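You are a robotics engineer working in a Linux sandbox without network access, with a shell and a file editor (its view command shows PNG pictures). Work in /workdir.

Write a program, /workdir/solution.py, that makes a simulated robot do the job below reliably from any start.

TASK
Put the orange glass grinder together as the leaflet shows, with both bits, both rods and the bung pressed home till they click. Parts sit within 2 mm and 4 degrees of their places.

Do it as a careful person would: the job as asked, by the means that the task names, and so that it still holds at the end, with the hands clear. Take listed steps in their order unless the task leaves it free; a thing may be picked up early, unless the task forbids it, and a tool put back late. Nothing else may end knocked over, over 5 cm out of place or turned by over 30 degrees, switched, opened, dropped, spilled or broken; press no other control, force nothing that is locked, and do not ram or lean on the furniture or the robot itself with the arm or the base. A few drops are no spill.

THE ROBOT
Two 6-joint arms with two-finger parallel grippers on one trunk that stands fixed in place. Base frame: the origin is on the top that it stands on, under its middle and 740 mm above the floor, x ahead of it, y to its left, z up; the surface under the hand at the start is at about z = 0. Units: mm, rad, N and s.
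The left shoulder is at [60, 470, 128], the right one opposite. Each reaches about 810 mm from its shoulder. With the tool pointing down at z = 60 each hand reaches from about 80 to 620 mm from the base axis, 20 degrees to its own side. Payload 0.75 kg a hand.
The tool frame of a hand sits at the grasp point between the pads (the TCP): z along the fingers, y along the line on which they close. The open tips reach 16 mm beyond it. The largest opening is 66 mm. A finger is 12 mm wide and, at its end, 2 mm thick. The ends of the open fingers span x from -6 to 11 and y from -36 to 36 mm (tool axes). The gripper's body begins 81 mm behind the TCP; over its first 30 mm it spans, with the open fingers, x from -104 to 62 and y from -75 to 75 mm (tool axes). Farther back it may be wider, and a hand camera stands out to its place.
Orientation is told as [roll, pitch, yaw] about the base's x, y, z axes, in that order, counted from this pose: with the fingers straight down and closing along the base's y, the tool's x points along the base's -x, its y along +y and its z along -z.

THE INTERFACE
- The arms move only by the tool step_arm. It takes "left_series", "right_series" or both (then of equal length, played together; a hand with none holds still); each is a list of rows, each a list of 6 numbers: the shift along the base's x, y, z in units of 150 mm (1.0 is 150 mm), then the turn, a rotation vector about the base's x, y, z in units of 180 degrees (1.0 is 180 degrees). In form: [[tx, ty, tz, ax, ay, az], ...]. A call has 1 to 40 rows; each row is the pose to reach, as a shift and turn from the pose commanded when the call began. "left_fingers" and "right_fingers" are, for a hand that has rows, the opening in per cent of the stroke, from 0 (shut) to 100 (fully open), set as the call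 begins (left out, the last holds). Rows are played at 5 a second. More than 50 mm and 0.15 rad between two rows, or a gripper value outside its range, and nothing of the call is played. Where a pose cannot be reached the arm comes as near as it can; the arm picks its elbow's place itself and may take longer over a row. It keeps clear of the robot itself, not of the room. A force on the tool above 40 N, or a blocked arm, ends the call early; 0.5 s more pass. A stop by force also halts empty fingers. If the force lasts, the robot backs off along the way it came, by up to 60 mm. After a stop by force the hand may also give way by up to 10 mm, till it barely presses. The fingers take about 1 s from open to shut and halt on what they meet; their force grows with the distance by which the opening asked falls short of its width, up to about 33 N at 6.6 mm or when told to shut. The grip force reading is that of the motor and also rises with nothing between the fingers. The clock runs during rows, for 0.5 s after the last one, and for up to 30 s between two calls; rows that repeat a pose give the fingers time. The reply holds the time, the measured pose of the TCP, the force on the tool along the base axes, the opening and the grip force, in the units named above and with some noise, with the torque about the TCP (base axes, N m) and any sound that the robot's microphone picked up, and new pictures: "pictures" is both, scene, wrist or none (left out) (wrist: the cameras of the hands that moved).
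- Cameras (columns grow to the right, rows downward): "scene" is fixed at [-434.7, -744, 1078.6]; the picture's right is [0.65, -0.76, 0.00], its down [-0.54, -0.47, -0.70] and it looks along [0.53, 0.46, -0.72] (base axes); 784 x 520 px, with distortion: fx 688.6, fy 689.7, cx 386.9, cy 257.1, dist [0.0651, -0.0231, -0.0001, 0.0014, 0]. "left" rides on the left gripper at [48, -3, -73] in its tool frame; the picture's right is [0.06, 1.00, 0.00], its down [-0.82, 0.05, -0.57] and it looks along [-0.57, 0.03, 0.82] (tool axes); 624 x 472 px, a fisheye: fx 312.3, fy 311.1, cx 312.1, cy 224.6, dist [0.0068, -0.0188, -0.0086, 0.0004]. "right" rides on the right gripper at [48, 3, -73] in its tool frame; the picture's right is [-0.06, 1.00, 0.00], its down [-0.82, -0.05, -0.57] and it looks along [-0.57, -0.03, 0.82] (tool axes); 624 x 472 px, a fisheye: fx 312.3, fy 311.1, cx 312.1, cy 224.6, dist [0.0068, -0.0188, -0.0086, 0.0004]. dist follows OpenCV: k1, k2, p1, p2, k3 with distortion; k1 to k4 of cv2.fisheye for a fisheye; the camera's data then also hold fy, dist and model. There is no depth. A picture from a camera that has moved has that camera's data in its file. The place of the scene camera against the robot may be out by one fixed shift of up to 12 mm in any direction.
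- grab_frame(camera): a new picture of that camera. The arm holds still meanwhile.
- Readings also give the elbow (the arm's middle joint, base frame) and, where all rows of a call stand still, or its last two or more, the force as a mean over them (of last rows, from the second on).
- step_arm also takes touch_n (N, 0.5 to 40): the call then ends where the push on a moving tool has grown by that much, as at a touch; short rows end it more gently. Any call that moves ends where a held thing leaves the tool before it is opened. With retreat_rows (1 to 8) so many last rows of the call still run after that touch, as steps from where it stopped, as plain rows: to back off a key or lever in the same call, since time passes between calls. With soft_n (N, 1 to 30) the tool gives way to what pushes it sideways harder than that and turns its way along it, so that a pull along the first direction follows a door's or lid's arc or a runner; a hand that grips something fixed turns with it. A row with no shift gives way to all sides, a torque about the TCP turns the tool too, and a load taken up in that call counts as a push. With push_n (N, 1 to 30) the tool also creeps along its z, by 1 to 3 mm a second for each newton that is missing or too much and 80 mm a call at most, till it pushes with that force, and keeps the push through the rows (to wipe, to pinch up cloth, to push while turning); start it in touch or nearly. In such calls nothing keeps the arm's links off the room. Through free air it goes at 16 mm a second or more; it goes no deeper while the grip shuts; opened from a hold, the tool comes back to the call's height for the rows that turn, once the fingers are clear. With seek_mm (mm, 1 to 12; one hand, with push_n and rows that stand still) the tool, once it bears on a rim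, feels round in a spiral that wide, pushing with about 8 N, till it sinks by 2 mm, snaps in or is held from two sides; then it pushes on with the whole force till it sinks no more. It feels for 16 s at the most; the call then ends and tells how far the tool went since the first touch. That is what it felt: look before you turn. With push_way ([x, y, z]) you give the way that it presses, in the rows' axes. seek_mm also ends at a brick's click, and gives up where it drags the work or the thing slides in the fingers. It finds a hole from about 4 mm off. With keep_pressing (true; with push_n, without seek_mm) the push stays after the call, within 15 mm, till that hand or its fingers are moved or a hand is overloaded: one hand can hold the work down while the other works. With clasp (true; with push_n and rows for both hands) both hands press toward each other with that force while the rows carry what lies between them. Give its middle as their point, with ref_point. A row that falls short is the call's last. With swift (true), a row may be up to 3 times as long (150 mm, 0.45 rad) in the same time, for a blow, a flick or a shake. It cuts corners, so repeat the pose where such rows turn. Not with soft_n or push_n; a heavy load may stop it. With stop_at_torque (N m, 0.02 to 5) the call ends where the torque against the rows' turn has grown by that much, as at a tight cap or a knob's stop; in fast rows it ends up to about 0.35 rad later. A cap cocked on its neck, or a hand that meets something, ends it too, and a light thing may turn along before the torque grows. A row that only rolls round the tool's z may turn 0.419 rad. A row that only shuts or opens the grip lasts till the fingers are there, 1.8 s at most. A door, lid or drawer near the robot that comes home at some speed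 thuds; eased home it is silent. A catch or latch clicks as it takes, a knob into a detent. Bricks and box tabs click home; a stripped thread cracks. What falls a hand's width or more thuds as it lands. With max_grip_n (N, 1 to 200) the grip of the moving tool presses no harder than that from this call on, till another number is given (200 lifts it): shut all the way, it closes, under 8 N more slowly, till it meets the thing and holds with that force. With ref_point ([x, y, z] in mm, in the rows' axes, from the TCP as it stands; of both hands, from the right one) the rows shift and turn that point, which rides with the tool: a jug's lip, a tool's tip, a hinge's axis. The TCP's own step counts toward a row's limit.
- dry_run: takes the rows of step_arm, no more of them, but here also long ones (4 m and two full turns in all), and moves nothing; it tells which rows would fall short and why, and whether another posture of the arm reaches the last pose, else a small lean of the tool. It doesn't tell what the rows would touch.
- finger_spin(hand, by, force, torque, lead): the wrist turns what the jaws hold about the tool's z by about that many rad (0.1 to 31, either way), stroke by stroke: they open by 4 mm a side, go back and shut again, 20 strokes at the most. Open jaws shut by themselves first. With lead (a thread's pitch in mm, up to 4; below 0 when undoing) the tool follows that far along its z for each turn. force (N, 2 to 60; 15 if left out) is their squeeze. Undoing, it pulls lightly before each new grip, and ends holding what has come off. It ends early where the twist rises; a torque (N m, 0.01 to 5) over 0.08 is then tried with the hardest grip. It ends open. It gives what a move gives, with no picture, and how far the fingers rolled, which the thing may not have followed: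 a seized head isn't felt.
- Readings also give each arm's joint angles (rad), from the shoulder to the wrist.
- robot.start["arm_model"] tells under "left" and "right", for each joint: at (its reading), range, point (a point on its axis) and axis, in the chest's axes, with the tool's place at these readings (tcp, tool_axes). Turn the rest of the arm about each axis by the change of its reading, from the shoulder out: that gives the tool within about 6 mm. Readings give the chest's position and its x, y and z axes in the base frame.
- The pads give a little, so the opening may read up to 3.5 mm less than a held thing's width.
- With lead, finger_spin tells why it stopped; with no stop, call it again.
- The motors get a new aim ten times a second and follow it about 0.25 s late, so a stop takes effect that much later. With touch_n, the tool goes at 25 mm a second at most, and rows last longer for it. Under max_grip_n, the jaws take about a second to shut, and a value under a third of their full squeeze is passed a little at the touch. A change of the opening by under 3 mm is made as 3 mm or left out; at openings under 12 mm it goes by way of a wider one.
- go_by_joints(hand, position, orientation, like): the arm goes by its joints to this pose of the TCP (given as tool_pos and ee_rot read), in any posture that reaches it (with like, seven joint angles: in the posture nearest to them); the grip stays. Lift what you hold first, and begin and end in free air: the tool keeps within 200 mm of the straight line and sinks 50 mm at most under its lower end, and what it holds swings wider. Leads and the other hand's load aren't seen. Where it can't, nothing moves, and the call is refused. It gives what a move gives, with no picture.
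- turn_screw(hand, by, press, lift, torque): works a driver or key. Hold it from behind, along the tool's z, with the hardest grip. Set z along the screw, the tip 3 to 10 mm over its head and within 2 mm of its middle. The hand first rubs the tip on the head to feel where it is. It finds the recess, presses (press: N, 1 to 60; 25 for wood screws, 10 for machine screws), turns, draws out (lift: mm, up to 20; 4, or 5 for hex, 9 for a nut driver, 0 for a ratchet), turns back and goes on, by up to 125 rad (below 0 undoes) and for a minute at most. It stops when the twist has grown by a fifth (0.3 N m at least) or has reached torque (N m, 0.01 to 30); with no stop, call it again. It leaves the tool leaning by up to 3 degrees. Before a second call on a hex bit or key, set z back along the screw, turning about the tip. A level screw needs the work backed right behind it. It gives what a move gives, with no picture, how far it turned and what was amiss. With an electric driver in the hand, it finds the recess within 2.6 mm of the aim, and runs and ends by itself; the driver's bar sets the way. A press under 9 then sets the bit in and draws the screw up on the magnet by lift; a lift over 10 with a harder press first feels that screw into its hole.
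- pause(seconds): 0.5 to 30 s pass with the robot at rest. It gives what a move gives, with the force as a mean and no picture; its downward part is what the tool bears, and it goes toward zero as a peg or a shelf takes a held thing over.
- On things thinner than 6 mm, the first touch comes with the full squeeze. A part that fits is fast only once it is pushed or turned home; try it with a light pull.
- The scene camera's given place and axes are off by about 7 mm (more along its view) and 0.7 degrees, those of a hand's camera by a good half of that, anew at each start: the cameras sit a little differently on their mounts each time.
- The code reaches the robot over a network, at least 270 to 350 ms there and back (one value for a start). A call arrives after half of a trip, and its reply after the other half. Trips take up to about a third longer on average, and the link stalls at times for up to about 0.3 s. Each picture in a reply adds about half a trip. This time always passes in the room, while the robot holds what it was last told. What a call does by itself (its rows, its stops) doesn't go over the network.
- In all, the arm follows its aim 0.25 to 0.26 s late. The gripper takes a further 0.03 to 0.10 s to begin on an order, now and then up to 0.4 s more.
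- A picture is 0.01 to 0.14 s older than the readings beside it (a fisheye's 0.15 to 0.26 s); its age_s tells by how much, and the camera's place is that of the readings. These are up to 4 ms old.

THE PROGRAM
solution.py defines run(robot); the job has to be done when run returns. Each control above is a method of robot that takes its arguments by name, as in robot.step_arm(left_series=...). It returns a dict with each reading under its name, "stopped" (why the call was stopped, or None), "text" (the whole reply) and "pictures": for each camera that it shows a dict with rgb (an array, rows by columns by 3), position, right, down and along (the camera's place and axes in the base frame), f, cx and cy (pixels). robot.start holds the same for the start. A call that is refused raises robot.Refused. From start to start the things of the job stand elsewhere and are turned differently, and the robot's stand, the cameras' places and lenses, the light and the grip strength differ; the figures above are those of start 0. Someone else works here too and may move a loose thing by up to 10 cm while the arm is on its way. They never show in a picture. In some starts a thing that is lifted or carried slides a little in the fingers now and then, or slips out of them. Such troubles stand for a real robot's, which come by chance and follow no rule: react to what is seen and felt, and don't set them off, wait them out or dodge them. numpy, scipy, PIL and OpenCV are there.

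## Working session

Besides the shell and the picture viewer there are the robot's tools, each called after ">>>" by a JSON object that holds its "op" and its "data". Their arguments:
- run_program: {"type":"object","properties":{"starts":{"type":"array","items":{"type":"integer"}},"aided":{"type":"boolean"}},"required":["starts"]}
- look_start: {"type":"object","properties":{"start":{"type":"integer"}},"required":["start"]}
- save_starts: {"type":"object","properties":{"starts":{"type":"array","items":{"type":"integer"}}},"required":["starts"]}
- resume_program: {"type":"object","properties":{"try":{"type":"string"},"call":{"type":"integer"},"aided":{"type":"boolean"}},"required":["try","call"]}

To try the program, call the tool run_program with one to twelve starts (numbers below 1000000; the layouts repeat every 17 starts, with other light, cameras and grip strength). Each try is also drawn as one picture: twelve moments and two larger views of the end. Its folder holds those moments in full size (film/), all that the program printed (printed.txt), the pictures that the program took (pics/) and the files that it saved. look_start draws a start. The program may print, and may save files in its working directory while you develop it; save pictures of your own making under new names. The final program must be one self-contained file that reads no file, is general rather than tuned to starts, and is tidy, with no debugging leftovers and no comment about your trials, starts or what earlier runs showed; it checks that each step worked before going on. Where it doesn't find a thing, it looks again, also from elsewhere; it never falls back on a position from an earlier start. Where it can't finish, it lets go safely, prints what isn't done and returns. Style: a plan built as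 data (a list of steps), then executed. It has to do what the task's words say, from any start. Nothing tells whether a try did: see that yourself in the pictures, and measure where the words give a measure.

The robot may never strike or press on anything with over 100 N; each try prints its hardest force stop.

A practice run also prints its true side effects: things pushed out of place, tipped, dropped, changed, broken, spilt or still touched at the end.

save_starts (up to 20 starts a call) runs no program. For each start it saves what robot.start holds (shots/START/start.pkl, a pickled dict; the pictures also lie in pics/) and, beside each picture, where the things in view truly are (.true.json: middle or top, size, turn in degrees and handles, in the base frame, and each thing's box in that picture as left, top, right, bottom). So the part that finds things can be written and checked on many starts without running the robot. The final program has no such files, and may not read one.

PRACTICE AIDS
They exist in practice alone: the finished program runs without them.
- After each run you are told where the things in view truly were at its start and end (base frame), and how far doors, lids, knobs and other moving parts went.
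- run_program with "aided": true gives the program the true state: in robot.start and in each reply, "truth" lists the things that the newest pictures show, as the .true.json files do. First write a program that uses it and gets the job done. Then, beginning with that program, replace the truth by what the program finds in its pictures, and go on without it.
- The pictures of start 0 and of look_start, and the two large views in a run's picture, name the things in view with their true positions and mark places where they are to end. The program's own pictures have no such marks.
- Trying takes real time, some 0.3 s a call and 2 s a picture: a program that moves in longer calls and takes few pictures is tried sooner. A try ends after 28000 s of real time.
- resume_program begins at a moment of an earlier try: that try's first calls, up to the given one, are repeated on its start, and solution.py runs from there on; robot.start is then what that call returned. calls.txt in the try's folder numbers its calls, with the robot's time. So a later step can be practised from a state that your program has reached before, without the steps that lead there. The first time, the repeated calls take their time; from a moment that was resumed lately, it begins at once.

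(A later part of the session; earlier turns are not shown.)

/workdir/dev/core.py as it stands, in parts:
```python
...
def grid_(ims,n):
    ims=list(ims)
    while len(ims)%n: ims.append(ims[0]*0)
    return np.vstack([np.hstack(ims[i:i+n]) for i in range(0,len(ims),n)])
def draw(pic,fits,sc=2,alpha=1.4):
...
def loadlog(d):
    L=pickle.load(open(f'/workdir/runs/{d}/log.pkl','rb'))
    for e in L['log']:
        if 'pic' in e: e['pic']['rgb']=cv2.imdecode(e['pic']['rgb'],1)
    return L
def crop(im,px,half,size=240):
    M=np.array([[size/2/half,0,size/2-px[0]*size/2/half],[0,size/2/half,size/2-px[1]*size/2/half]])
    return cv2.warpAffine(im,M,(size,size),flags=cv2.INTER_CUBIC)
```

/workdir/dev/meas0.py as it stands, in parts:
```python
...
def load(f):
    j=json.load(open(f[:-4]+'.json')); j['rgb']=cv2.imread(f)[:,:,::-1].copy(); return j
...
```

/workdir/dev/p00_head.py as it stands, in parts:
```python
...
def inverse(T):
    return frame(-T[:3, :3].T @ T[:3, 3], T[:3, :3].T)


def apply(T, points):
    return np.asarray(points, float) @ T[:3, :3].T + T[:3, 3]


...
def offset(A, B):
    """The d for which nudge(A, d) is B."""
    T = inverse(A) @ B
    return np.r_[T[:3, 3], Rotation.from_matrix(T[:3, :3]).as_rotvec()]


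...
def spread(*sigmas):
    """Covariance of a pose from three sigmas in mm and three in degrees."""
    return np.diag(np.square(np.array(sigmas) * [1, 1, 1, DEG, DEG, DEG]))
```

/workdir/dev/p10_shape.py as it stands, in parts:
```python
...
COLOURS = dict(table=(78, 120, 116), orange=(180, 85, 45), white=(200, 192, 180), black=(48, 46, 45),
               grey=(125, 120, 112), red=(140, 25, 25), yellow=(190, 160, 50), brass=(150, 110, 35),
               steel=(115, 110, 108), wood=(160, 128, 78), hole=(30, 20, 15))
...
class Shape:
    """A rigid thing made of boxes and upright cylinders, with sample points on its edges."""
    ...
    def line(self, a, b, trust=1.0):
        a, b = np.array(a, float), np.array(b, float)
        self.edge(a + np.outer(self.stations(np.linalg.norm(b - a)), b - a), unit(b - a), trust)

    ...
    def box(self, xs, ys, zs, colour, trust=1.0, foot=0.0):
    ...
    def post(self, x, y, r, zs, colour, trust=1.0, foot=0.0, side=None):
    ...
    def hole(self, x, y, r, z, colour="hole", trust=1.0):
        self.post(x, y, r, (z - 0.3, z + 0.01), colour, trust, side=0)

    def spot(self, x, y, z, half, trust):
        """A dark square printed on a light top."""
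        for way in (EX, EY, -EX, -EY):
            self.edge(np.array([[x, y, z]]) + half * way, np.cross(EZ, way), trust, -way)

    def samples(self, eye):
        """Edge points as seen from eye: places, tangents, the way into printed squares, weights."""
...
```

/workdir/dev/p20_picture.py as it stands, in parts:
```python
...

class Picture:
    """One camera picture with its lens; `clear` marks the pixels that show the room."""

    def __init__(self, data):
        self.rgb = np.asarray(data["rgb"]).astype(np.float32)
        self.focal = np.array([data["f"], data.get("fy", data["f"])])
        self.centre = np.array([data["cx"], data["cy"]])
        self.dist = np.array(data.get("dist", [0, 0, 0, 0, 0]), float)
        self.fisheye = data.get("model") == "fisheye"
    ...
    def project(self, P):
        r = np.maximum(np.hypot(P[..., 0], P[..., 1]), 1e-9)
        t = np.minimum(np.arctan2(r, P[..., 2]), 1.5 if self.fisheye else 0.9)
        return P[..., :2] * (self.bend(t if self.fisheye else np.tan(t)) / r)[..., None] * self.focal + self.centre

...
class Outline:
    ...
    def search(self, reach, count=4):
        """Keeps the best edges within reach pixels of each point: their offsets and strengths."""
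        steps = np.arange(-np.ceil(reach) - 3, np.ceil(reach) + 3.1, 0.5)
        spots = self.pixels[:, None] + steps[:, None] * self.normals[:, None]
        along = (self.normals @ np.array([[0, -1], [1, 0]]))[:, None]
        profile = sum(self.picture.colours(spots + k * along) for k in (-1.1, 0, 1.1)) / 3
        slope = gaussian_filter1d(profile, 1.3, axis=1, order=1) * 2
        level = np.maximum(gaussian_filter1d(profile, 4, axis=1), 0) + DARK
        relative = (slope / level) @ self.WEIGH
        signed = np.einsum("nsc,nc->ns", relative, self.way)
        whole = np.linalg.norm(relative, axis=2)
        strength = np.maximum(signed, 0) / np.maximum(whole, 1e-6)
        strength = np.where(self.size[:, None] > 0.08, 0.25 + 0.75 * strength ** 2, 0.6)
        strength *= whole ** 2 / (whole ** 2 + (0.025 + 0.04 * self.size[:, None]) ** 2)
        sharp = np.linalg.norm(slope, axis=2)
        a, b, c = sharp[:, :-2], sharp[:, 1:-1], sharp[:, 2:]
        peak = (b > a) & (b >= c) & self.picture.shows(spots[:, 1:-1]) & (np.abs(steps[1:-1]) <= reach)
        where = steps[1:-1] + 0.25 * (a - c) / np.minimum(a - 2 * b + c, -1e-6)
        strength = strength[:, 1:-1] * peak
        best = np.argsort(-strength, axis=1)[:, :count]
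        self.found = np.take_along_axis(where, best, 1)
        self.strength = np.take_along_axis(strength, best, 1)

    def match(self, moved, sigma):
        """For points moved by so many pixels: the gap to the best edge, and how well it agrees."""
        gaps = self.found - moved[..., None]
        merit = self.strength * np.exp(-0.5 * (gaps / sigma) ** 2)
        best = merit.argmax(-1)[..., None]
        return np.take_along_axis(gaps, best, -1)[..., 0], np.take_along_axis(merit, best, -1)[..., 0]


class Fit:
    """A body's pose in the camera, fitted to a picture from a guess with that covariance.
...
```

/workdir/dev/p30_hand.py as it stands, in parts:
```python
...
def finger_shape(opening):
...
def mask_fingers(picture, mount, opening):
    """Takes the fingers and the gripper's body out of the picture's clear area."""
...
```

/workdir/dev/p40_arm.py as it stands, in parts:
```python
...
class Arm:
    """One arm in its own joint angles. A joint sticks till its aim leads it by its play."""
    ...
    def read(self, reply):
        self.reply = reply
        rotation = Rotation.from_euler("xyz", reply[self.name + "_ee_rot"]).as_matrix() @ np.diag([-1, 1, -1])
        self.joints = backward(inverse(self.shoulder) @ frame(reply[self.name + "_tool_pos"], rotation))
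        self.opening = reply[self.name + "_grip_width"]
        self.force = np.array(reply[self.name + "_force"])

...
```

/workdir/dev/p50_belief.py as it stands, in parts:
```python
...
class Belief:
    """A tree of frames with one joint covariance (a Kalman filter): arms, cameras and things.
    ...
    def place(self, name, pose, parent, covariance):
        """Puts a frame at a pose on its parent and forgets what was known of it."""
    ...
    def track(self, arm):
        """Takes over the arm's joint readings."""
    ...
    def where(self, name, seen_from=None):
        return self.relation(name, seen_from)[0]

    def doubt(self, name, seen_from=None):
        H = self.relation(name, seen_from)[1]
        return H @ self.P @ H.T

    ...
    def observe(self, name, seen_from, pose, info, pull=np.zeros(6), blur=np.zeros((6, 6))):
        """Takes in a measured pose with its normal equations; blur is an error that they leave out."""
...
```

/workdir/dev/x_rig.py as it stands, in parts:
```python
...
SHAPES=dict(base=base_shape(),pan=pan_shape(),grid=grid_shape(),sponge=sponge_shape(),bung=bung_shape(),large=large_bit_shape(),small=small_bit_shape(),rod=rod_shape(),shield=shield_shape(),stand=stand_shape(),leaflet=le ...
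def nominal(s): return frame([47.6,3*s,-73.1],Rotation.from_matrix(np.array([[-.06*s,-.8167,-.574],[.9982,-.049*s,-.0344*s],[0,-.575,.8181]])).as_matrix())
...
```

View /workdir/tmp/a.png

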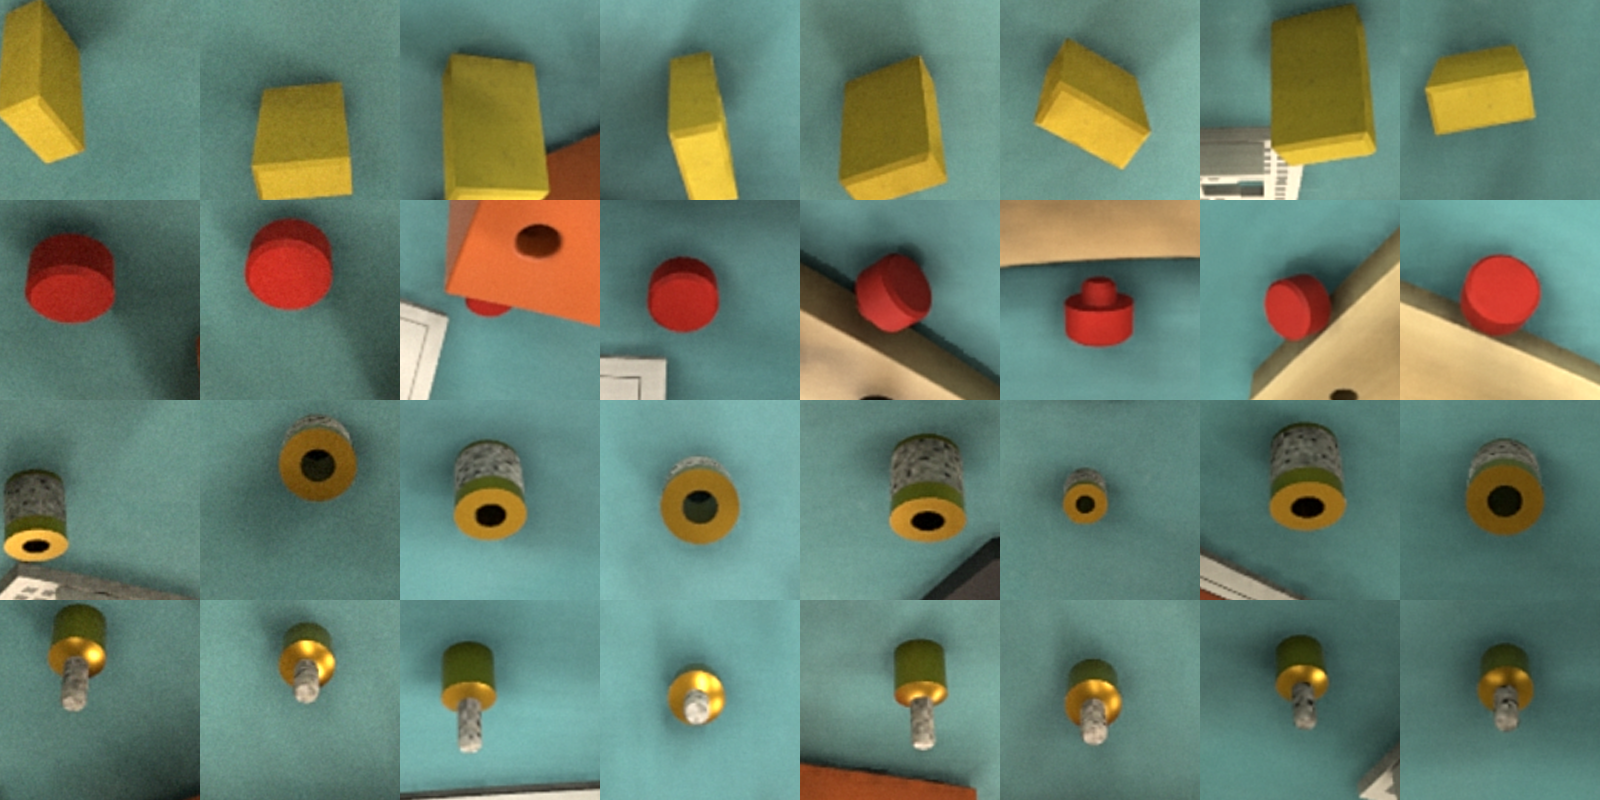

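View /workdir/tmp/b.png

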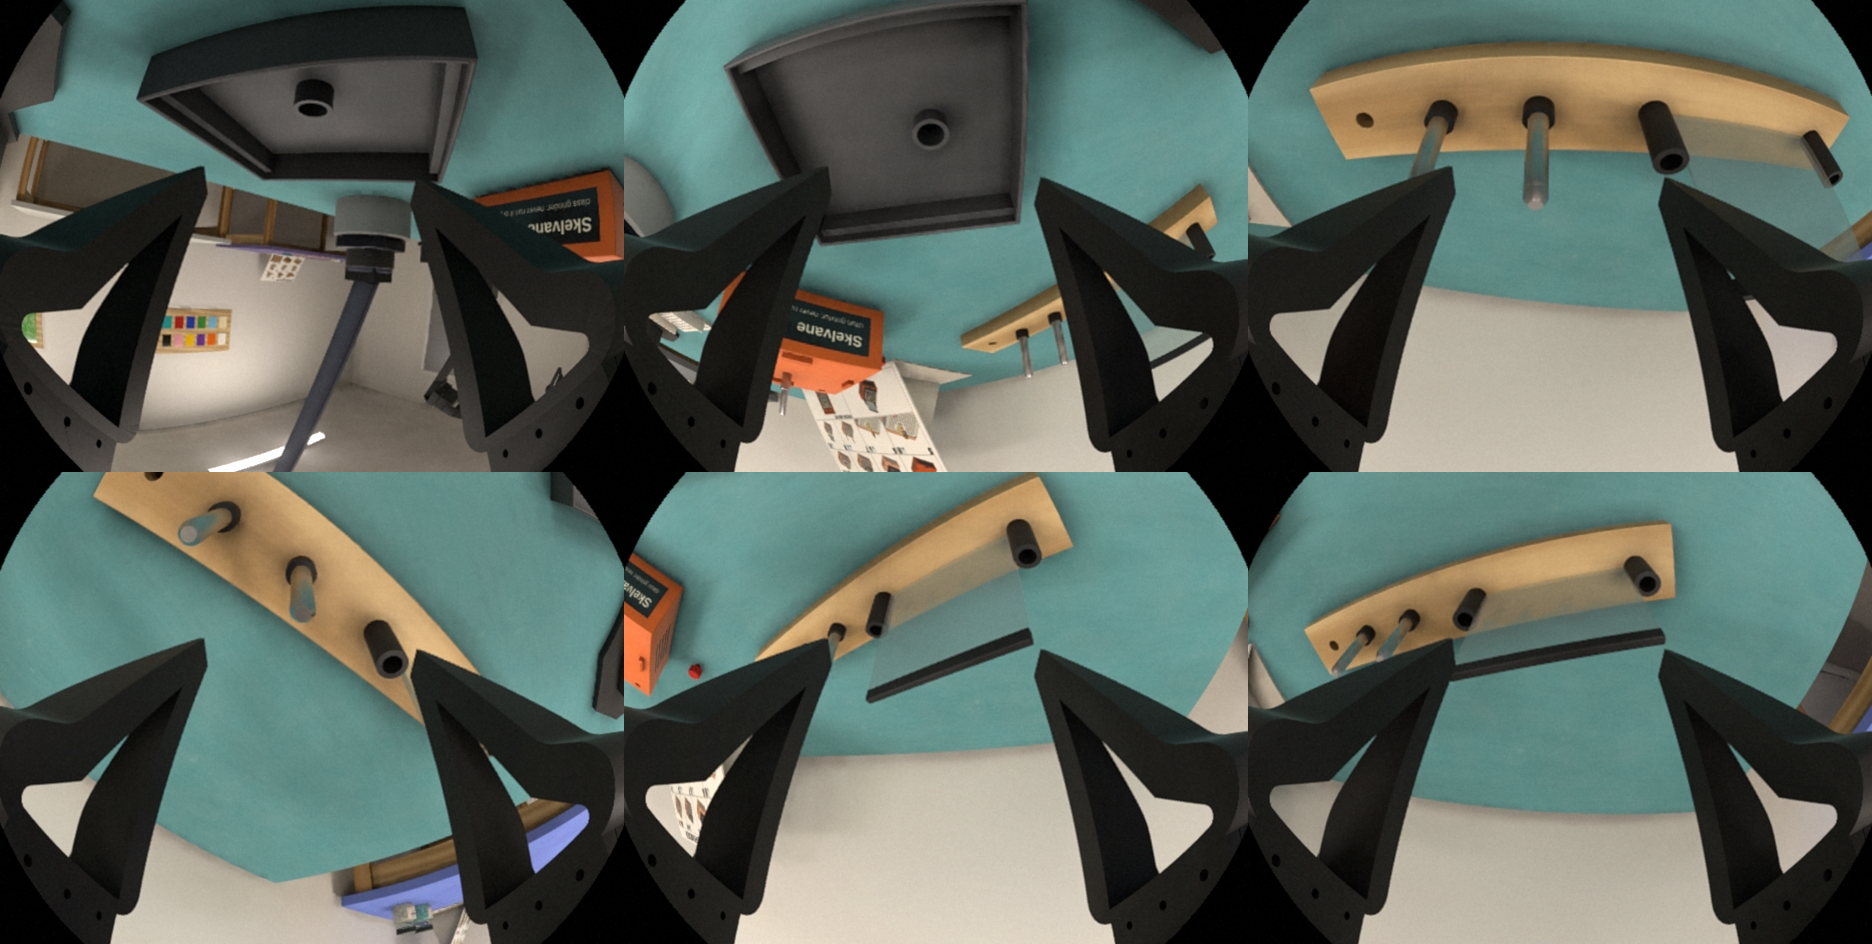

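```bash
cd /workdir/dev; export OMP_NUM_THREADS=1; python - <<'E'
from core import *
def get(st,tag,k):
    return cv2.convertScaleAbs([e for e in loadlog(f'007_start{st}')['log'] if e['tag']==tag][k]['pic']['rgb'][:,:,::-1],alpha=1.6)
exec(open('x_rig.py').read())
def c(st,tag,k,off=(0,0),half=40):
    L=loadlog(f'007_start{st}'); e=[e for e in L['log'] if e['tag']==tag][k]; p=Picture(e['pic']); px=p.project(apply(inverse(p.read)@L['th'][tag],[0,0,15]))
    return crop(get(st,tag,k),px+off,half,400)
ims=[c(3,'bung',1,(0,5)),c(1,'small',0,(-20,0)),c(3,'large',0,(18,-10)),crop(get(1,'rod1',0),(290,150),65,400),
crop(get(1,'rod1',0),(420,140),50,400),crop(get(1,'pan',1),(370,200),55,400),crop(get(1,'pan',1),(306,130),35,400),crop(get(1,'shield',0),(385,115),70,400)]
cv2.imwrite('../tmp/a.png',grid_(ims,4))
E
```

```text
(no output)
```

View /workdir/tmp/a.png

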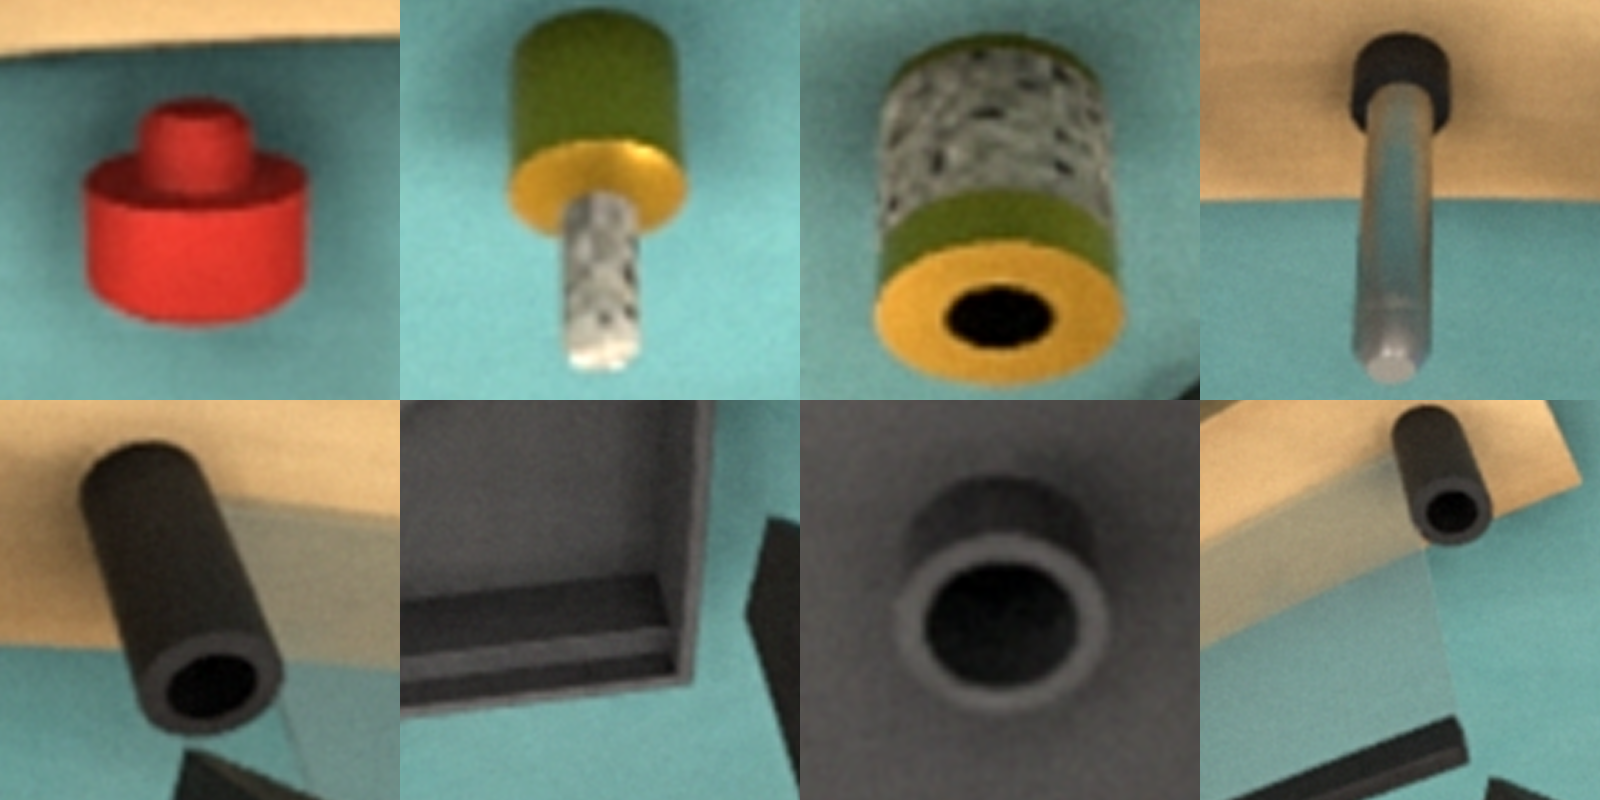

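```bash
cd /workdir/dev; export OMP_NUM_THREADS=1; cat > replay0.py <<'E'
from core import *
import sys,time
exec(open('x_rig.py').read())
class A: pass
out=[]
for st in (0,1,2,3,4,5,6,7,8,9,10,15):
    L=loadlog(f'007_start{st}'); S=pickle.load(open(f'../shots/{st}/start.pkl','rb'))
    class R: start=S
    arms={h:Arm(R,h) for h in('left','right')}; b=Belief(arms.values())
    for h in arms: b.place(h+' camera',[e for e in L['log'] if e['h']==h][0]['M'],h,spread(.3,.3,.3,.2,.2,.2))
    names=[n for n in('base','grid','stand','pan','shield','sponge','large','small','bung','rod1','rod2') if n in L['th'] and not(n=='bung' and st in(3,15,8,9))]
    for n in names: b.place(n,L['th'][n],None,spread(.5,.5,.3,.1,.1,.5) if n!='base' else spread(.5,.5,2,.1,.1,.5))
    sc={n:[] for n in names}; t0=time.time()
    for i,e in enumerate(L['log']):
        h=e['h']; arms[h].joints=e['q']; b.track(arms[h]); p=Picture(e['pic']); mask_fingers(p,e['M'],e['opening']); cam=h+' camera'
        for n in names:
            T=b.where(n,cam); sh=SHAPES[n.rstrip('12')]
            if np.linalg.norm(T[:3,3])>(520 if n in('base','grid','stand','pan') else 330): continue
            oth=[(SHAPES[m.rstrip('12')],b.where(m,cam)) for m in names if m!=n and np.linalg.norm(b.where(m,n)[:3,3])<250]
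            f=Fit(p,sh,T,b.doubt(n,cam)+spread(.2,.2,.2,.1,.1,.1),oth,up=T[:3,2])
            if f.support>8: sc[n].append(f'{f.score:.2f}/{f.support:.0f}')
            if f.score>.35 and f.support>10:
                b.observe(n,cam,f.pose,f.info,f.pull,spread(.3,.3,.3,.15,.15,.15)*max(1,np.linalg.norm(T[:3,3])/200)**2)
                out.append(dict(st=st,i=i,n=n,T=b.where(n,cam),score=f.score,support=f.support))
    print(st,round(time.time()-t0),'base z',b.where('base')[2,3].round(2),*[np.degrees(v).round(1) for v in b.errors.values()])
    if st in(0,1): 
        for n in names: print('   ',n,*sc[n])
pickle.dump(out,open('fits0.pkl','wb'))
E
python replay0.py
```

```text
0 4 base z 0.1 [-0.2 -0.2  0.5  0.2 -1.2  3.1] [ 0.7 -0.6  1.8 -2.1 -2.4 -0.1]
    base 0.78/79 0.20/19 0.23/21 0.19/38 0.39/16 0.56/104 0.74/64 0.52/18 0.51/17 0.74/29 0.25/16 0.16/19 0.26/38 0.59/114 0.26/85
    grid 0.75/17 0.32/114 0.38/122 0.19/19 0.26/62 0.20/31 0.83/141 0.40/88
    stand 0.78/106 0.77/134 0.53/75 0.81/45 0.85/67 0.77/203 0.71/203 0.73/121 0.69/138 0.76/114 0.21/15 0.13/11
    pan 0.70/23 0.69/178 0.70/151 0.53/66 0.24/11 0.66/358 0.70/358 0.70/59 0.64/52
    shield 0.83/12 0.49/80 0.62/121 0.59/168 0.49/146 0.57/131
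    sponge 0.24/26 0.38/20
    large 0.09/9
    small 0.22/16
    bung 0.59/40
    rod1 0.72/60 0.55/33 0.68/16 0.67/34
    rod2 0.71/46 0.58/33 0.63/28
1 3 base z 0.46 [ 0.2  0.1  0.4 -0.7  1.8 -1.1] [ 0.3 -0.2 -0.4 -0.8 -0.1  2.3]
    base 0.66/87 0.79/53 0.80/64 0.65/144 0.60/74 0.68/31 0.56/34 0.64/125 0.55/141 0.62/101 0.80/39 0.75/13 0.77/42 0.62/210
    grid 0.88/336 0.88/258 0.83/34 0.88/234 0.89/118
    stand 0.57/82 0.76/114 0.76/123 0.77/104 0.69/89 0.83/87 0.75/210 0.55/97 0.75/143 0.74/172 0.81/187 0.81/19 0.83/22
    pan 0.57/174 0.63/152 0.69/22 0.66/364 0.64/336 0.73/23 0.70/141
    shield 0.48/82 0.75/65 0.58/163 0.49/144 0.53/120
    sponge 0.52/51 0.56/53 0.63/25 0.56/24 0.64/51
    large 0.65/62 0.63/60
    small 0.56/28 0.52/19 0.54/39 0.55/35
    bung 0.70/11 0.71/24 0.92/10 0.74/42 0.61/15 0.70/24
    rod1 0.66/56 0.58/36 0.67/15 0.65/28 0.68/35
    rod2 0.74/44 0.55/34 0.73/32 0.68/32
2 4 base z 0.59 [ 0.7  0.1  0.1 -2.  -0.4  2.6] [ 0.8  0.5 -0.2 -2.7 -0.9  0.1]
3 4 base z 0.05 [ 0.5 -0.1  0.2 -1.6 -0.2 -2.6] [-0.4  0.1  0.2  2.  -0.8 -0.9]
4 3 base z 0.53 [ 0.3  0.2  0.4 -1.2  1.2  1.6] [-0.3 -0.2  0.3  0.9 -0.6 -0.4]
5 4 base z 0.64 [ 0.4 -0.1 -0.3 -1.1  0.4 -0.7] [-0.2 -0.4  0.2  1.1 -1.7 -3. ]
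6 4 base z 0.49 [ 0.6 -0.3 -0.2 -1.8 -0.6 -0.4] [-0.4  0.6  0.3  1.7 -0.  -1.2]
7 4 base z 0.4 [-0.3 -0.   0.   0.8 -2.3 -1. ] [ 0.4  0.4 -0.2 -1.3  2.1  2.1]
8 4 base z -0.44 [-0.4  0.  -0.1  1.5 -0.5  0.4] [ 0.4 -0.2  0.4 -0.7 -2.7 -0.1]
9 4 base z -0.22 [ 1.5 -0.2  0.4 -5.6 -0.7 -2.1] [ 1.   0.2 -0.3 -3.2  0.7 -0.1]
10 4 base z -0.48 [ 0.   0.1 -0.3  0.1 -0.  -4. ] [ 0.6  0.2 -0.4 -2.2 -0.4  1.6]
15 4 base z -0.65 [ 0.4  0.   0.1 -1.8  0.6  2.9] [-0.5  0.3 -0.3  2.1  0.7 -2.4]
```

```bash
cd /workdir/dev; export OMP_NUM_THREADS=1; sed -i 's/brass=(150, 110, 35),/brass=(190, 130, 30), olive=(95, 100, 22),/' p10_shape.py; cat > meas2.py <<'E'
from core import *
import sys
exec(open('x_rig.py').read())
def base(p):
    s=Shape(3.0);H=72
    s.box((-p['X'],p['X']),(-p['Y'],p['Y']),(p['z0'],H),'orange',foot=.3)
    for sx in(1,-1):
        s.box((sx*p['l0'],sx*p['l1']),(p['cy']-p['ll'],p['cy']+p['ll']),(H,H+p['lh']),'orange',foot=.5)
        s.box((-p['ll'],p['ll']),(p['cy']+sx*p['l0'],p['cy']+sx*p['l1']),(H,H+p['lh']),'orange',foot=.5)
        s.hole(sx*p['hx'],p['hy'],p['hr'],H)
    s.post(0,p['sy'],p['r1'],(H,H+p['h1']),'steel',foot=.5)
    s.post(0,p['sy'],p['r2'],(H,H+p['top']),'steel',trust=0,side=1); s.post(0,p['sy'],p['r3'],(H+p['top'],H+54),'steel',side=0)
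    return s
Pbase=dict(X=85,Y=95,z0=4,l0=69,l1=76,cy=-15,ll=15,lh=6,hx=60,hy=78,hr=5.3,sy=5,r1=6,h1=21.5,r2=4,top=51,r3=3)
def grid(p):
    s=Shape(3.0);t=p['t'];W=p['W']
    s.box((-W,W),(-W,p['y0']),(0,t),'white',foot=.3); s.box((-W,W),(p['y2'],W),(0,t),'white',foot=.3)
    for sx in(1,-1):
        s.box((sx*p['w1'],sx*W),(p['y0'],p['y1']),(0,t),'white',foot=.3); s.box((sx*p['w2'],sx*W),(p['y1'],p['y2']),(0,t),'white',foot=.3)
        s.box((sx*p['f0'],sx*p['f1']),(-p['fl'],p['fl']),(t,p['ft']),'white')
    s.hole(p['hx'],p['hy'],p['hr'],t,'table')
    for i in range(-6,7):
        for j in range(-6,7):
            if (abs(i)<=1 and 1<=j<=5) or (abs(i)==2 and 3<=j<=5) or (3<=i<=5 and -5<=j<=-4): continue
            s.spot(i*p['pitch'],j*p['pitch'],t+p['dz'],p['half'],.5)
    return s
Pgrid=dict(W=64.5,t=6.5,y0=9.5,y1=30.5,y2=44.5,w1=10.4,w2=13.4,f0=59.7,f1=63,fl=45,ft=22.5,hx=36,hy=-40,hr=5.75,pitch=9,half=3,dz=.1)
def pan(p):
    s=Shape(3.0);W=p['W'];w=p['w'];H=p['H']
    s.box((-W,W),(-W,W),(0,p['fl']),'black',trust=0,foot=.3)
    for sx in(1,-1):
        s.box((sx*w,sx*W),(-W,W),(0,H),'black'); s.box((-W,W),(sx*w,sx*W),(0,H),'black')
        s.box((sx*p['le'],sx*w),(-w,w),(p['fl'],p['lz']),'black',foot=.5)
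        s.line((-w,sx*w,p['fl']),(w,sx*w,p['fl']),.5)
    s.post(0,p['ty'],p['tr'],(p['fl'],p['th']),'black',foot=.5); s.hole(0,p['ty'],p['ti'],p['th'])
    return s
Ppan=dict(W=68,w=65,H=26,fl=3,le=59,lz=19,ty=20,tr=9.5,ti=6.7,th=16)
def stand(p):
    s=Shape(2.0);H=p['H']
    s.box((-p['X'],p['X']),(-p['Y'],p['Y']),(0,H),'wood',foot=.3); s.hole(p['hx'],0,p['hr'],H)
    for x in(p['r1'],p['r2']):
        s.post(x,0,p['cr'],(H,H+p['ch']),'black',foot=1); s.post(x,0,p['rr'],(H+p['ch'],p['rt']),'steel',trust=0,side=1,foot=.5); s.post(x,0,p['r3'],(p['rt'],p['rz']),'steel',side=0)
    for sx in(1,-1):
        s.post(p['c']+sx*p['sx'],p['sy'],p['sr'],(H,H+p['sh']),'black',foot=1); s.hole(p['c']+sx*p['sx'],p['sy'],p['si'],H+p['sh'])
    s.box((p['c']-p['bl'],p['c']+p['bl']),(p['by']-p['bw'],p['by']+p['bw']),(H+p['b0'],H+p['b1']),'black',foot=1)
    return s
Pstand=dict(X=170,Y=30,H=18,hx=140,hr=5.3,r1=40,r2=90,cr=8,ch=10,rr=5,rt=76,r3=3,rz=79,c=-80,sy=0,sx=60,sr=9,sh=32,si=5.6,bl=52,by=0,bw=3,b0=96,b1=102)
def sponge(p):
    s=Shape(1.5); s.box((-p['X'],p['X']),(-p['Y'],p['Y']),(p['z0'],p['z1']),'yellow',foot=1); s.box((-p['x'],p['x']),(-p['y'],p['y']),(p['z1'],p['H']),'yellow',trust=.5); return s
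Psponge=dict(X=13,Y=6.5,z0=.5,z1=44.8,x=11.8,y=5.3,H=46)
def bung(p):
    s=Shape(1.5); s.post(0,0,p['R'],(p['z0'],p['z1']),'red',foot=1); s.post(0,0,p['r'],(p['z1'],p['H']),'red',trust=.5,side=0); s.post(0,0,p['s'],(p['z2'],p['z0']),'red',trust=0,foot=.5,side=.5); return s
Pbung=dict(R=11,z0=8,z1=18,r=10,H=19,s=5.5,z2=.7)
def large(p):
    s=Shape(1.5); R=p['R']; s.post(0,0,R,(0,p['a']),'olive',trust=.3,foot=1,side=1); s.post(0,0,p['G'],(p['a'],p['b']),'grey'); s.post(0,0,R,(p['b'],p['H']-.01),'olive',trust=0,side=1); s.hole(0,0,R,p['H'],'brass'); s.hole(0,0,p['r'],p['H']+.02); return s
Plarge=dict(R=9.5,G=9.5,a=1.5,b=17,H=22,r=4.2)
def small(p):
    s=Shape(1.5); R=p['R']; s.post(0,0,R,(0,p['a']-.01),'olive',trust=0,foot=1,side=1); s.hole(0,0,R,p['a'],'brass'); s.post(0,0,p['r'],(p['b'],p['H']),'grey',foot=.5); return s
Psmall=dict(R=7,a=14,b=16,r=3.2,H=29)
if __name__=='__main__':
    name=sys.argv[1]; build=globals()[name]; P=dict(globals()['P'+name]); fixed=sys.argv[3:]
    its=[f for f in pickle.load(open('fits0.pkl','rb')) if f['n']==name and f['st']!=0 and f['score']>.45]
    its=sorted([f for f in its if np.linalg.norm(f['T'][:3,3])<float(sys.argv[2])],key=lambda f:-f['support'])[:36]; logs={}
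    for it in its:
        if it['st'] not in logs: logs[it['st']]=loadlog(f"007_start{it['st']}")
        e=logs[it['st']]['log'][it['i']]; it['pic']=Picture(e['pic']); mask_fingers(it['pic'],e['M'],e['opening']); it['T0']=it['T']
    keys=[k for k in P if k not in fixed]; C=spread(.6,.6,.6,.3,.3,.3); Pi=np.linalg.inv(C)
    for rnd in range(5):
        S=build(P); H=np.zeros((len(keys),)*2); g=np.zeros(len(keys)); fs=[]
        Ss=[build({**P,k:P[k]+1e-4}) for k in keys]
        for it in its:
            f=Fit(it['pic'],S,it['T0'],C,up=it['T'][:3,2]); it['T']=f.pose; o=f.outline; fs.append(f)
            if f.score==0: continue
            eye=inverse(f.pose)[:3,3]; p0=it['pic'].project(apply(f.pose,S.samples(eye)[0][o.index]))
            Jp=np.array([np.sum((it['pic'].project(apply(f.pose,s.samples(eye)[0][o.index]))-p0)*o.normals,1)/1e-4 for s in Ss]).T
            gap,mer=o.match(np.sum((p0-o.pixels)*o.normals,1),2.5 if rnd<2 else 1); w=o.weight*mer/.55**2
            J=o.slopes; A=(J.T*w)@J+Pi; B=(J.T*w)@Jp
            H+=(Jp.T*w)@Jp-B.T@np.linalg.solve(A,B); g+=Jp.T@(w*gap)-B.T@np.linalg.solve(A,J.T@(w*gap)-Pi@offset(it['T0'],f.pose))
        d=np.linalg.solve(H+np.eye(len(keys))/4,g); sd=np.sqrt(np.diag(np.linalg.inv(H+np.eye(len(keys))/4)))
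        for k,x in zip(keys,d): P[k]+=x
        if rnd in(0,4): print(name,len(its),np.mean([f.score for f in fs]).round(3),' '.join(f'{k}={P[k]:.2f}({s:.2f})' for k,s in zip(keys,sd)) if rnd else '', 'shift',np.mean([offset(it['T0'],it['T'])[:3] for it in its],0))
    cv2.imwrite(f'../tmp/m_{name}.png',grid_([draw(it['pic'],[f],1.3) for it,f in list(zip(its,fs))[:4]],2))
E
(python meas2.py base 350; python meas2.py grid 450; python meas2.py pan 300; python meas2.py stand 330) & (python meas2.py sponge 250; python meas2.py bung 220 H; python meas2.py large 220; python meas2.py small 220); wait
```

```text
sponge 36 0.682  shift [0.05 0.01 0.59]
sponge 36 0.691 X=13.02(0.02) Y=6.52(0.01) z0=1.89(0.16) z1=45.45(0.13) x=11.98(0.04) y=5.14(0.04) H=46.93(0.13) shift [ 0.01  0.06 -0.01]
bung 12 0.782  shift [0.04 0.04 0.65]
bung 12 0.812 R=11.07(0.02) z0=6.74(0.07) z1=17.23(0.05) r=9.77(0.04) s=5.33(0.39) z2=0.97(0.39) shift [ 0.17 -0.36  0.52]
base 36 0.616  shift [0.   0.01 0.04]
base 36 0.622 X=85.03(0.04) Y=95.14(0.04) z0=4.51(0.05) l0=69.21(0.04) l1=75.89(0.04) cy=-14.99(0.03) ll=14.94(0.03) lh=5.77(0.02) hx=60.25(0.05) hy=78.27(0.05) hr=5.39(0.03) sy=5.08(0.03) r1=5.89(0.02) h1=21.43(0.04) r2=3.95(0.02) top=50.90(2.00) r3=3.73(0.08) shift [ 0.   -0.03  0.  ]
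large 23 0.672  shift [-0.04 -0.01  0.07]
large 23 0.665 R=9.49(0.02) G=9.40(0.02) a=1.90(0.07) b=16.93(0.05) H=22.08(0.05) r=4.16(0.02) shift [-0.04 -0.01  0.06]
small 33 0.617  shift [ 0.04 -0.07  0.45]
small 33 0.657 R=7.10(0.01) a=14.00(0.04) b=16.12(0.08) r=2.91(0.01) H=28.95(0.06) shift [ 0.04 -0.1   0.41]
grid 36 0.842  shift [ 0.02 -0.    0.05]
grid 36 0.85 W=64.46(0.03) t=6.55(0.06) y0=9.58(0.05) y1=30.53(0.08) y2=44.40(0.05) w1=10.44(0.03) w2=13.43(0.04) f0=59.64(0.03) f1=63.03(0.03) fl=44.82(0.05) ft=22.40(0.06) hx=36.09(0.04) hy=-40.06(0.04) hr=5.70(0.03) pitch=9.02(0.00) half=2.87(0.01) dz=0.18(0.02) shift [ 0.02 -0.    0.03]
pan 35 0.674  shift [-0.06 -0.05  0.03]
pan 35 0.738 W=68.12(0.04) w=65.33(0.04) H=25.14(0.04) fl=4.01(0.04) le=59.28(0.04) lz=18.70(0.04) ty=20.10(0.02) tr=9.44(0.01) ti=6.90(0.02) th=16.06(0.04) shift [-0.07 -0.11  0.16]
stand 36 0.638  shift [-0.05 -0.35  0.52]
stand 36 0.708 X=171.07(0.08) Y=30.05(0.02) H=17.20(0.03) hx=141.15(0.08) hr=5.71(0.03) r1=40.49(0.04) r2=90.77(0.05) cr=7.76(0.01) ch=10.65(0.03) rr=4.93(0.01) rt=76.07(2.00) r3=3.31(0.03) rz=78.66(0.06) c=-80.54(0.05) sy=0.33(0.02) sx=60.63(0.03) sr=8.61(0.01) sh=32.79(0.04) si=4.92(0.03) bl=52.07(0.05) by=0.25(0.07) bw=2.45(0.01) b0=95.68(0.06) b1=102.65(0.06) shift [-0.1   0.18  0.55]
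```

```bash
cd /workdir/dev; export OMP_NUM_THREADS=1; python - <<'E'
s=open('p20_picture.py').read()
s=s.replace('''        sharp = np.linalg.norm(slope, axis=2)
''','''        sharp = np.linalg.norm(gaussian_filter1d((np.maximum(profile, 0) / 100) ** GAMMA, 1.3, axis=1, order=1), axis=2)
''').replace("class Picture:","GAMMA = float(os.environ.get('GAM',1))\nclass Picture:").replace("np.minimum(a - 2 * b + c, -1e-6)","np.minimum(a - 2 * b + c, -1e-9)")
open('p20_picture.py','w').write(s)
E
for g in 1.6 2.2; do (GAM=$g python meas2.py stand 330;  GAM=$g python meas2.py small 220; GAM=$g python meas2.py pan 300; GAM=$g python meas2.py base 350;GAM=$g python meas2.py grid 450 ) > /tmp/g$g.txt & done; wait; grep -h = /tmp/g1.6.txt /tmp/g2.2.txt | sed 's/([0-9.]*)//g'
```

```text
stand 36 0.708 X=170.91 Y=29.98 H=17.36 hx=141.08 hr=5.88 r1=40.42 r2=90.69 cr=7.89 ch=10.72 rr=4.96 rt=76.10 r3=3.26 rz=78.79 c=-80.49 sy=0.26 sx=60.58 sr=8.72 sh=32.57 si=4.65 bl=52.14 by=0.26 bw=2.49 b0=95.49 b1=102.66 shift [-0.1   0.1   0.45]
small 33 0.633 R=7.15 a=14.18 b=16.14 r=2.90 H=28.97 shift [ 0.01 -0.09  0.38]
pan 35 0.733 W=68.14 w=65.37 H=25.27 fl=3.79 le=59.40 lz=18.61 ty=20.10 tr=9.43 ti=7.06 th=16.09 shift [-0.07 -0.1   0.13]
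base 36 0.625 X=85.02 Y=95.17 z0=4.71 l0=69.23 l1=75.96 cy=-14.99 ll=15.01 lh=5.85 hx=60.29 hy=78.32 hr=5.57 sy=5.08 r1=5.93 h1=21.52 r2=3.99 top=50.95 r3=3.66 shift [-0.01 -0.01 -0.04]
grid 36 0.849 W=64.34 t=6.61 y0=9.46 y1=30.46 y2=44.54 w1=10.54 w2=13.55 f0=59.66 f1=62.92 fl=44.81 ft=22.46 hx=36.06 hy=-40.05 hr=5.85 pitch=9.01 half=2.92 dz=0.19 shift [ 0.03 -0.02  0.01]
stand 36 0.704 X=170.76 Y=29.91 H=17.52 hx=141.03 hr=6.02 r1=40.38 r2=90.62 cr=7.99 ch=10.78 rr=4.99 rt=76.07 r3=3.17 rz=78.95 c=-80.45 sy=0.22 sx=60.54 sr=8.81 sh=32.49 si=4.54 bl=52.19 by=0.22 bw=2.51 b0=95.36 b1=102.70 shift [-0.1   0.01  0.36]
small 33 0.614 R=7.17 a=14.33 b=16.15 r=2.90 H=28.98 shift [-0.01 -0.08  0.33]
pan 35 0.72 W=68.15 w=65.40 H=25.38 fl=3.60 le=59.50 lz=18.53 ty=20.10 tr=9.42 ti=7.17 th=16.13 shift [-0.08 -0.08  0.11]
base 36 0.622 X=84.99 Y=95.18 z0=4.90 l0=69.25 l1=76.01 cy=-14.98 ll=15.06 lh=5.93 hx=60.31 hy=78.36 hr=5.72 sy=5.08 r1=5.98 h1=21.61 r2=4.05 top=51.02 r3=3.62 shift [-0.01  0.01 -0.09]
grid 36 0.845 W=64.23 t=6.65 y0=9.34 y1=30.38 y2=44.63 w1=10.64 w2=13.64 f0=59.69 f1=62.83 fl=44.80 ft=22.50 hx=36.03 hy=-40.04 hr=5.98 pitch=9.01 half=2.97 dz=0.20 shift [ 0.04 -0.03 -0.  ]
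```

```bash
cd /workdir/dev; export OMP_NUM_THREADS=1; sed -i "s/GAMMA = float(os.environ.get('GAM',1))//; s/\*\* GAMMA/** 2/" p20_picture.py; sed -i '/^$/N;/^\n$/N;/^\n\n$/D' p20_picture.py; head -12 p20_picture.py; sed -i 's/C=spread(.6,.6,.6,.3,.3,.3)/C=spread(1,1,1,.3,.3,.3)/; s/Pi=np.linalg.inv(C)/Pi=np.linalg.inv(C)\/25/' meas2.py
(python meas2.py stand 330 hx r1 r2 c sx rt; python meas2.py pan 300 ty W;python meas2.py small 220 H; python meas2.py sponge 250 H)>/tmp/g1 & ( python meas2.py base 350 hx hy sy cy top; python meas2.py grid 450 pitch; python meas2.py bung 220 H R; python meas2.py large 220 H ) >/tmp/g2; wait;  grep -h = /tmp/g1 /tmp/g2 | sed 's/([0-9.]*)//g'; cat fing3.py
```

```text
# ------------------------------------------------------------------ pictures


class Picture:
    """One camera picture with its lens; `clear` marks the pixels that show the room."""

    def __init__(self, data):
        self.rgb = np.asarray(data["rgb"]).astype(np.float32)
        self.focal = np.array([data["f"], data.get("fy", data["f"])])
        self.centre = np.array([data["cx"], data["cy"]])
        self.dist = np.array(data.get("dist", [0, 0, 0, 0, 0]), float)
stand 36 0.706 X=169.61 Y=29.77 H=17.25 hr=5.95 cr=7.92 ch=10.63 rr=4.95 r3=3.29 rz=78.02 sy=0.19 sr=8.72 sh=32.26 si=4.50 bl=51.77 by=-0.03 bw=2.49 b0=94.66 b1=101.87 shift [-0.24 -0.92  1.78]
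pan 35 0.723 w=65.25 H=25.23 fl=3.60 le=59.34 lz=18.46 tr=9.40 ti=7.12 th=16.03 shift [-0.07 -0.04  0.42]
small 33 0.621 R=7.19 a=14.27 b=16.12 r=2.90 shift [-0.   -0.12  0.29]
sponge 36 0.684 X=13.10 Y=6.53 z0=1.45 z1=44.51 x=11.97 y=5.16 shift [0.02 0.05 0.4 ]
base 36 0.623 X=84.69 Y=94.84 z0=5.10 l0=68.99 l1=75.71 ll=14.98 lh=5.89 hr=5.65 r1=5.94 h1=21.53 r2=4.01 r3=3.67 shift [0.12 0.02 0.17]
grid 36 0.847 W=64.19 t=6.63 y0=9.37 y1=30.38 y2=44.57 w1=10.60 w2=13.59 f0=59.62 f1=62.79 fl=44.75 ft=22.45 hx=36.01 hy=-40.00 hr=5.94 half=2.95 dz=0.19 shift [ 0.05 -0.06  0.25]
bung 12 0.786 z0=6.80 z1=17.28 r=9.74 s=5.12 z2=0.74 shift [0.03 0.1  1.61]
large 23 0.66 R=9.43 G=9.40 a=2.15 b=16.72 r=4.32 shift [-0.08 -0.08  0.69]
from core import *
x,mounts=pickle.load(open('fing.pkl','rb'))
L=pickle.load(open('../runs/006_start2/log.pkl','rb'))
pic=Picture(L[0][2]['pictures']['right']); M=mounts[2,'right']
obs=dict(
C=[(-1,66.1,62,250),(1,66.1,555,229),(-1,20,140,247),(1,20,480,234),(-1,0,172,245),(1,0,440,236)],
D=[(-1,66.1,174,412),(1,66.1,473,402),(-1,20,253,420),(1,20,392,420)],
K0=[(-1,66.1,108,248),(1,66.1,515,236),(-1,20,197,247),(1,20,415,238)],
K=[(-1,66.1,22,249),(1,66.1,600,222),(-1,20,92,248),(1,20,522,229),(-1,0,145,246),(1,0,465,232)],
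K1=[(-1,20,75,290),(1,20,551,270),(-1,0,124,295),(1,0,493,280)],
K2=[(-1,20,78,322),(1,20,550,310),(-1,0,126,330),(1,0,493,325)],
E=[(-1,20,55,410),(1,20,580,400),(-1,0,106,415),(1,0,520,412)])
for k,o in obs.items():
    f=lambda x: np.concatenate([pic.project(apply(M,[x[0],s*(x[1]+w/2),x[2]]))-[u,v] for s,w,u,v in o])
    r=least_squares(f,[0,0,-20]); print(k,r.x,np.abs(r.fun).max())
```

```bash
cd /workdir/dev; cat fing2.py; export OMP_NUM_THREADS=1; cat > /tmp/b.py <<'E'
from core import *
exec(open('x_rig.py').read())
D=[];Gv=[]
for st in range(17):
    S=pickle.load(open(f'../shots/{st}/start.pkl','rb'))
    for h,s in(('left',-1),('right',1)):
        p=Picture(S['pictures'][h]); f=Fit(p,finger_shape(66.1),inverse(nominal(s)),spread(3,3,5,.25,.25,.25))
        o=f.outline
        D.append(np.r_[offset(nominal(s),inverse(f.pose))*[1,1,1,57.3,57.3,57.3],f.score,np.sqrt(np.average(f.gap**2,weights=f.merit))])
D=np.array(D); print(D.mean(0),D.std(0))
E
python - < /tmp/b.py
```

```text
from core import *
L=pickle.load(open('../runs/006_start2/log.pkl','rb'))
Ms=np.array([(inverse(toolT(l[3],l[1]))@Picture(l[2]['pictures'][l[1]]).read)[:3,3] for l in L if l[1]=='right']); print(Ms.mean(0),Ms.std(0))
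NOM={h:frame([47.6,3*s,-73.1],Rotation.from_matrix(np.array([[-.06*s,-.8167,-.574],[.9982,-.049*s,-.0344*s],[0,-.575,.8181]])).as_matrix()) for h,s in(('right',1),('left',-1))}
items=[]
for i in range(17):
    S=pickle.load(open(f'../shots/{i}/start.pkl','rb'))
    for h in('left','right'): items.append(((i,h),Picture(S['pictures'][h]),S[h+'_grip_width']))
for i in (2,13):
    L=pickle.load(open(f'../runs/006_start{i}/log.pkl','rb'))
    for l in L[:5]: items.append(((i,'right'),Picture(l[2]['pictures']['right']),l[3]['right_grip_width']))
keys=sorted({k for k,_,_ in items})
# A,B,C,D, knuckle line (x,z)
x0=np.array([4,0.6,17, -4.5,0.5,17, 12,25,-25, -33,8,-45, 20.6,-38.5.__abs__()*1.0])
x0=np.array([7.8,0.2,17.4, -2.2,-.1,16.4, 17,18.5,-25, -26,6.5,-48, 24,-42])
def shape(x,w):
    s=Shape(1.0)
    A,B,C,Dd=x[:12].reshape(4,3); K1=np.array([x[12],8,x[13]]);K2=np.array([x[12],19,x[13]])
    for sg in(1,-1):
        m=lambda p: np.array([p[0],sg*(p[1]+w/2),p[2]])
        for a,b,lo,hi,n,inw in((A,B,.2,.8,5,[0,sg,0]),(A,C,.08,.8,30,[-1,0,0]),(B,Dd,.04,.85,40,[0,sg,0])):
            t=np.linspace(lo,hi,n); s.edge(m(a)+np.outer(t,m(b)-m(a)),unit(m(b)-m(a)),1,inw)
    return s
x=x0.copy(); mounts={k:inverse(NOM[k[1]]) for k in keys}
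for it in range(5):
    obs=[]
    for k,p,w in items:
        cov=spread(4,4,5,.5,.5,.5) if it<2 else spread(1,1,1,.3,.3,.3)
        f=Fit(p,shape(x,w),mounts[k],cov)
        if w>60: mounts[k]=f.pose
        o=f.outline; gap,mer=o.match(np.zeros(len(o.index)),1.5 if it<3 else .8)
        obs.append((o.index,o.pixels+o.normals*gap[:,None],o.normals,np.sqrt(mer*o.weight)))
    def res(v):
        out=[]
        for (k,p,w),(idx,px,n,wt) in zip(items,obs):
            j=keys.index(k); T=nudge(mounts[k],v[14+6*j:20+6*j])
            out.append(wt*np.sum((p.project(apply(T,shape_cache(tuple(v[:14]),w)[idx]))-px)*n,1)/.4)
        for j,k in enumerate(keys):
            out.append(offset(NOM[k[1]],inverse(nudge(mounts[k],v[14+6*j:20+6*j])))/[2.3,2.3,5,.004,.004,.004])
        out.append((v[:14]-x0)/np.array([9,9,9,9,9,9,9,9,.01,9,9,.01,9,9]))
        return np.concatenate(out)
    import functools
    shape_cache=functools.lru_cache(100)(lambda xx,w: shape(np.array(xx),w).points)
    import types; r=types.SimpleNamespace(); r.x,r.fun,C=gn(res,np.r_[x,np.zeros(6*len(keys))],2,c=4)
    x=r.x[:14]
    for j,k in enumerate(keys): mounts[k]=nudge(mounts[k],r.x[14+6*j:20+6*j])
    print(it,x[:12].reshape(4,3).tolist().__repr__()[:0],x,np.std(r.fun))
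E=np.array([offset(NOM[k[1]],inverse(mounts[k]))*[1,1,1,57.3,57.3,57.3] for k in keys]); print(E.mean(0),E.std(0),np.abs(E).max(0)); print(E[[keys.index((2,'right')),keys.index((13,'right'))]])
fs=[Fit(p,shape(x,w),mounts[k],spread(.5,.5,.5,.2,.2,.2)) for k,p,w in items]
print(np.array([f.score for f in fs])); print(np.sqrt(np.diag(C))[:20])
cv2.imwrite('../tmp/a.png',grid_([draw(items[i][1],[fs[i]],1) for i in (0,1,35,37,40,43)],3))
pickle.dump((x,mounts),open('fing.pkl','wb'))
[-0.19  0.31 -1.23 -0.02  0.05 -0.01  0.93  0.16] [2.42 2.3  5.37 0.16 0.27 0.23 0.03 0.02]
```

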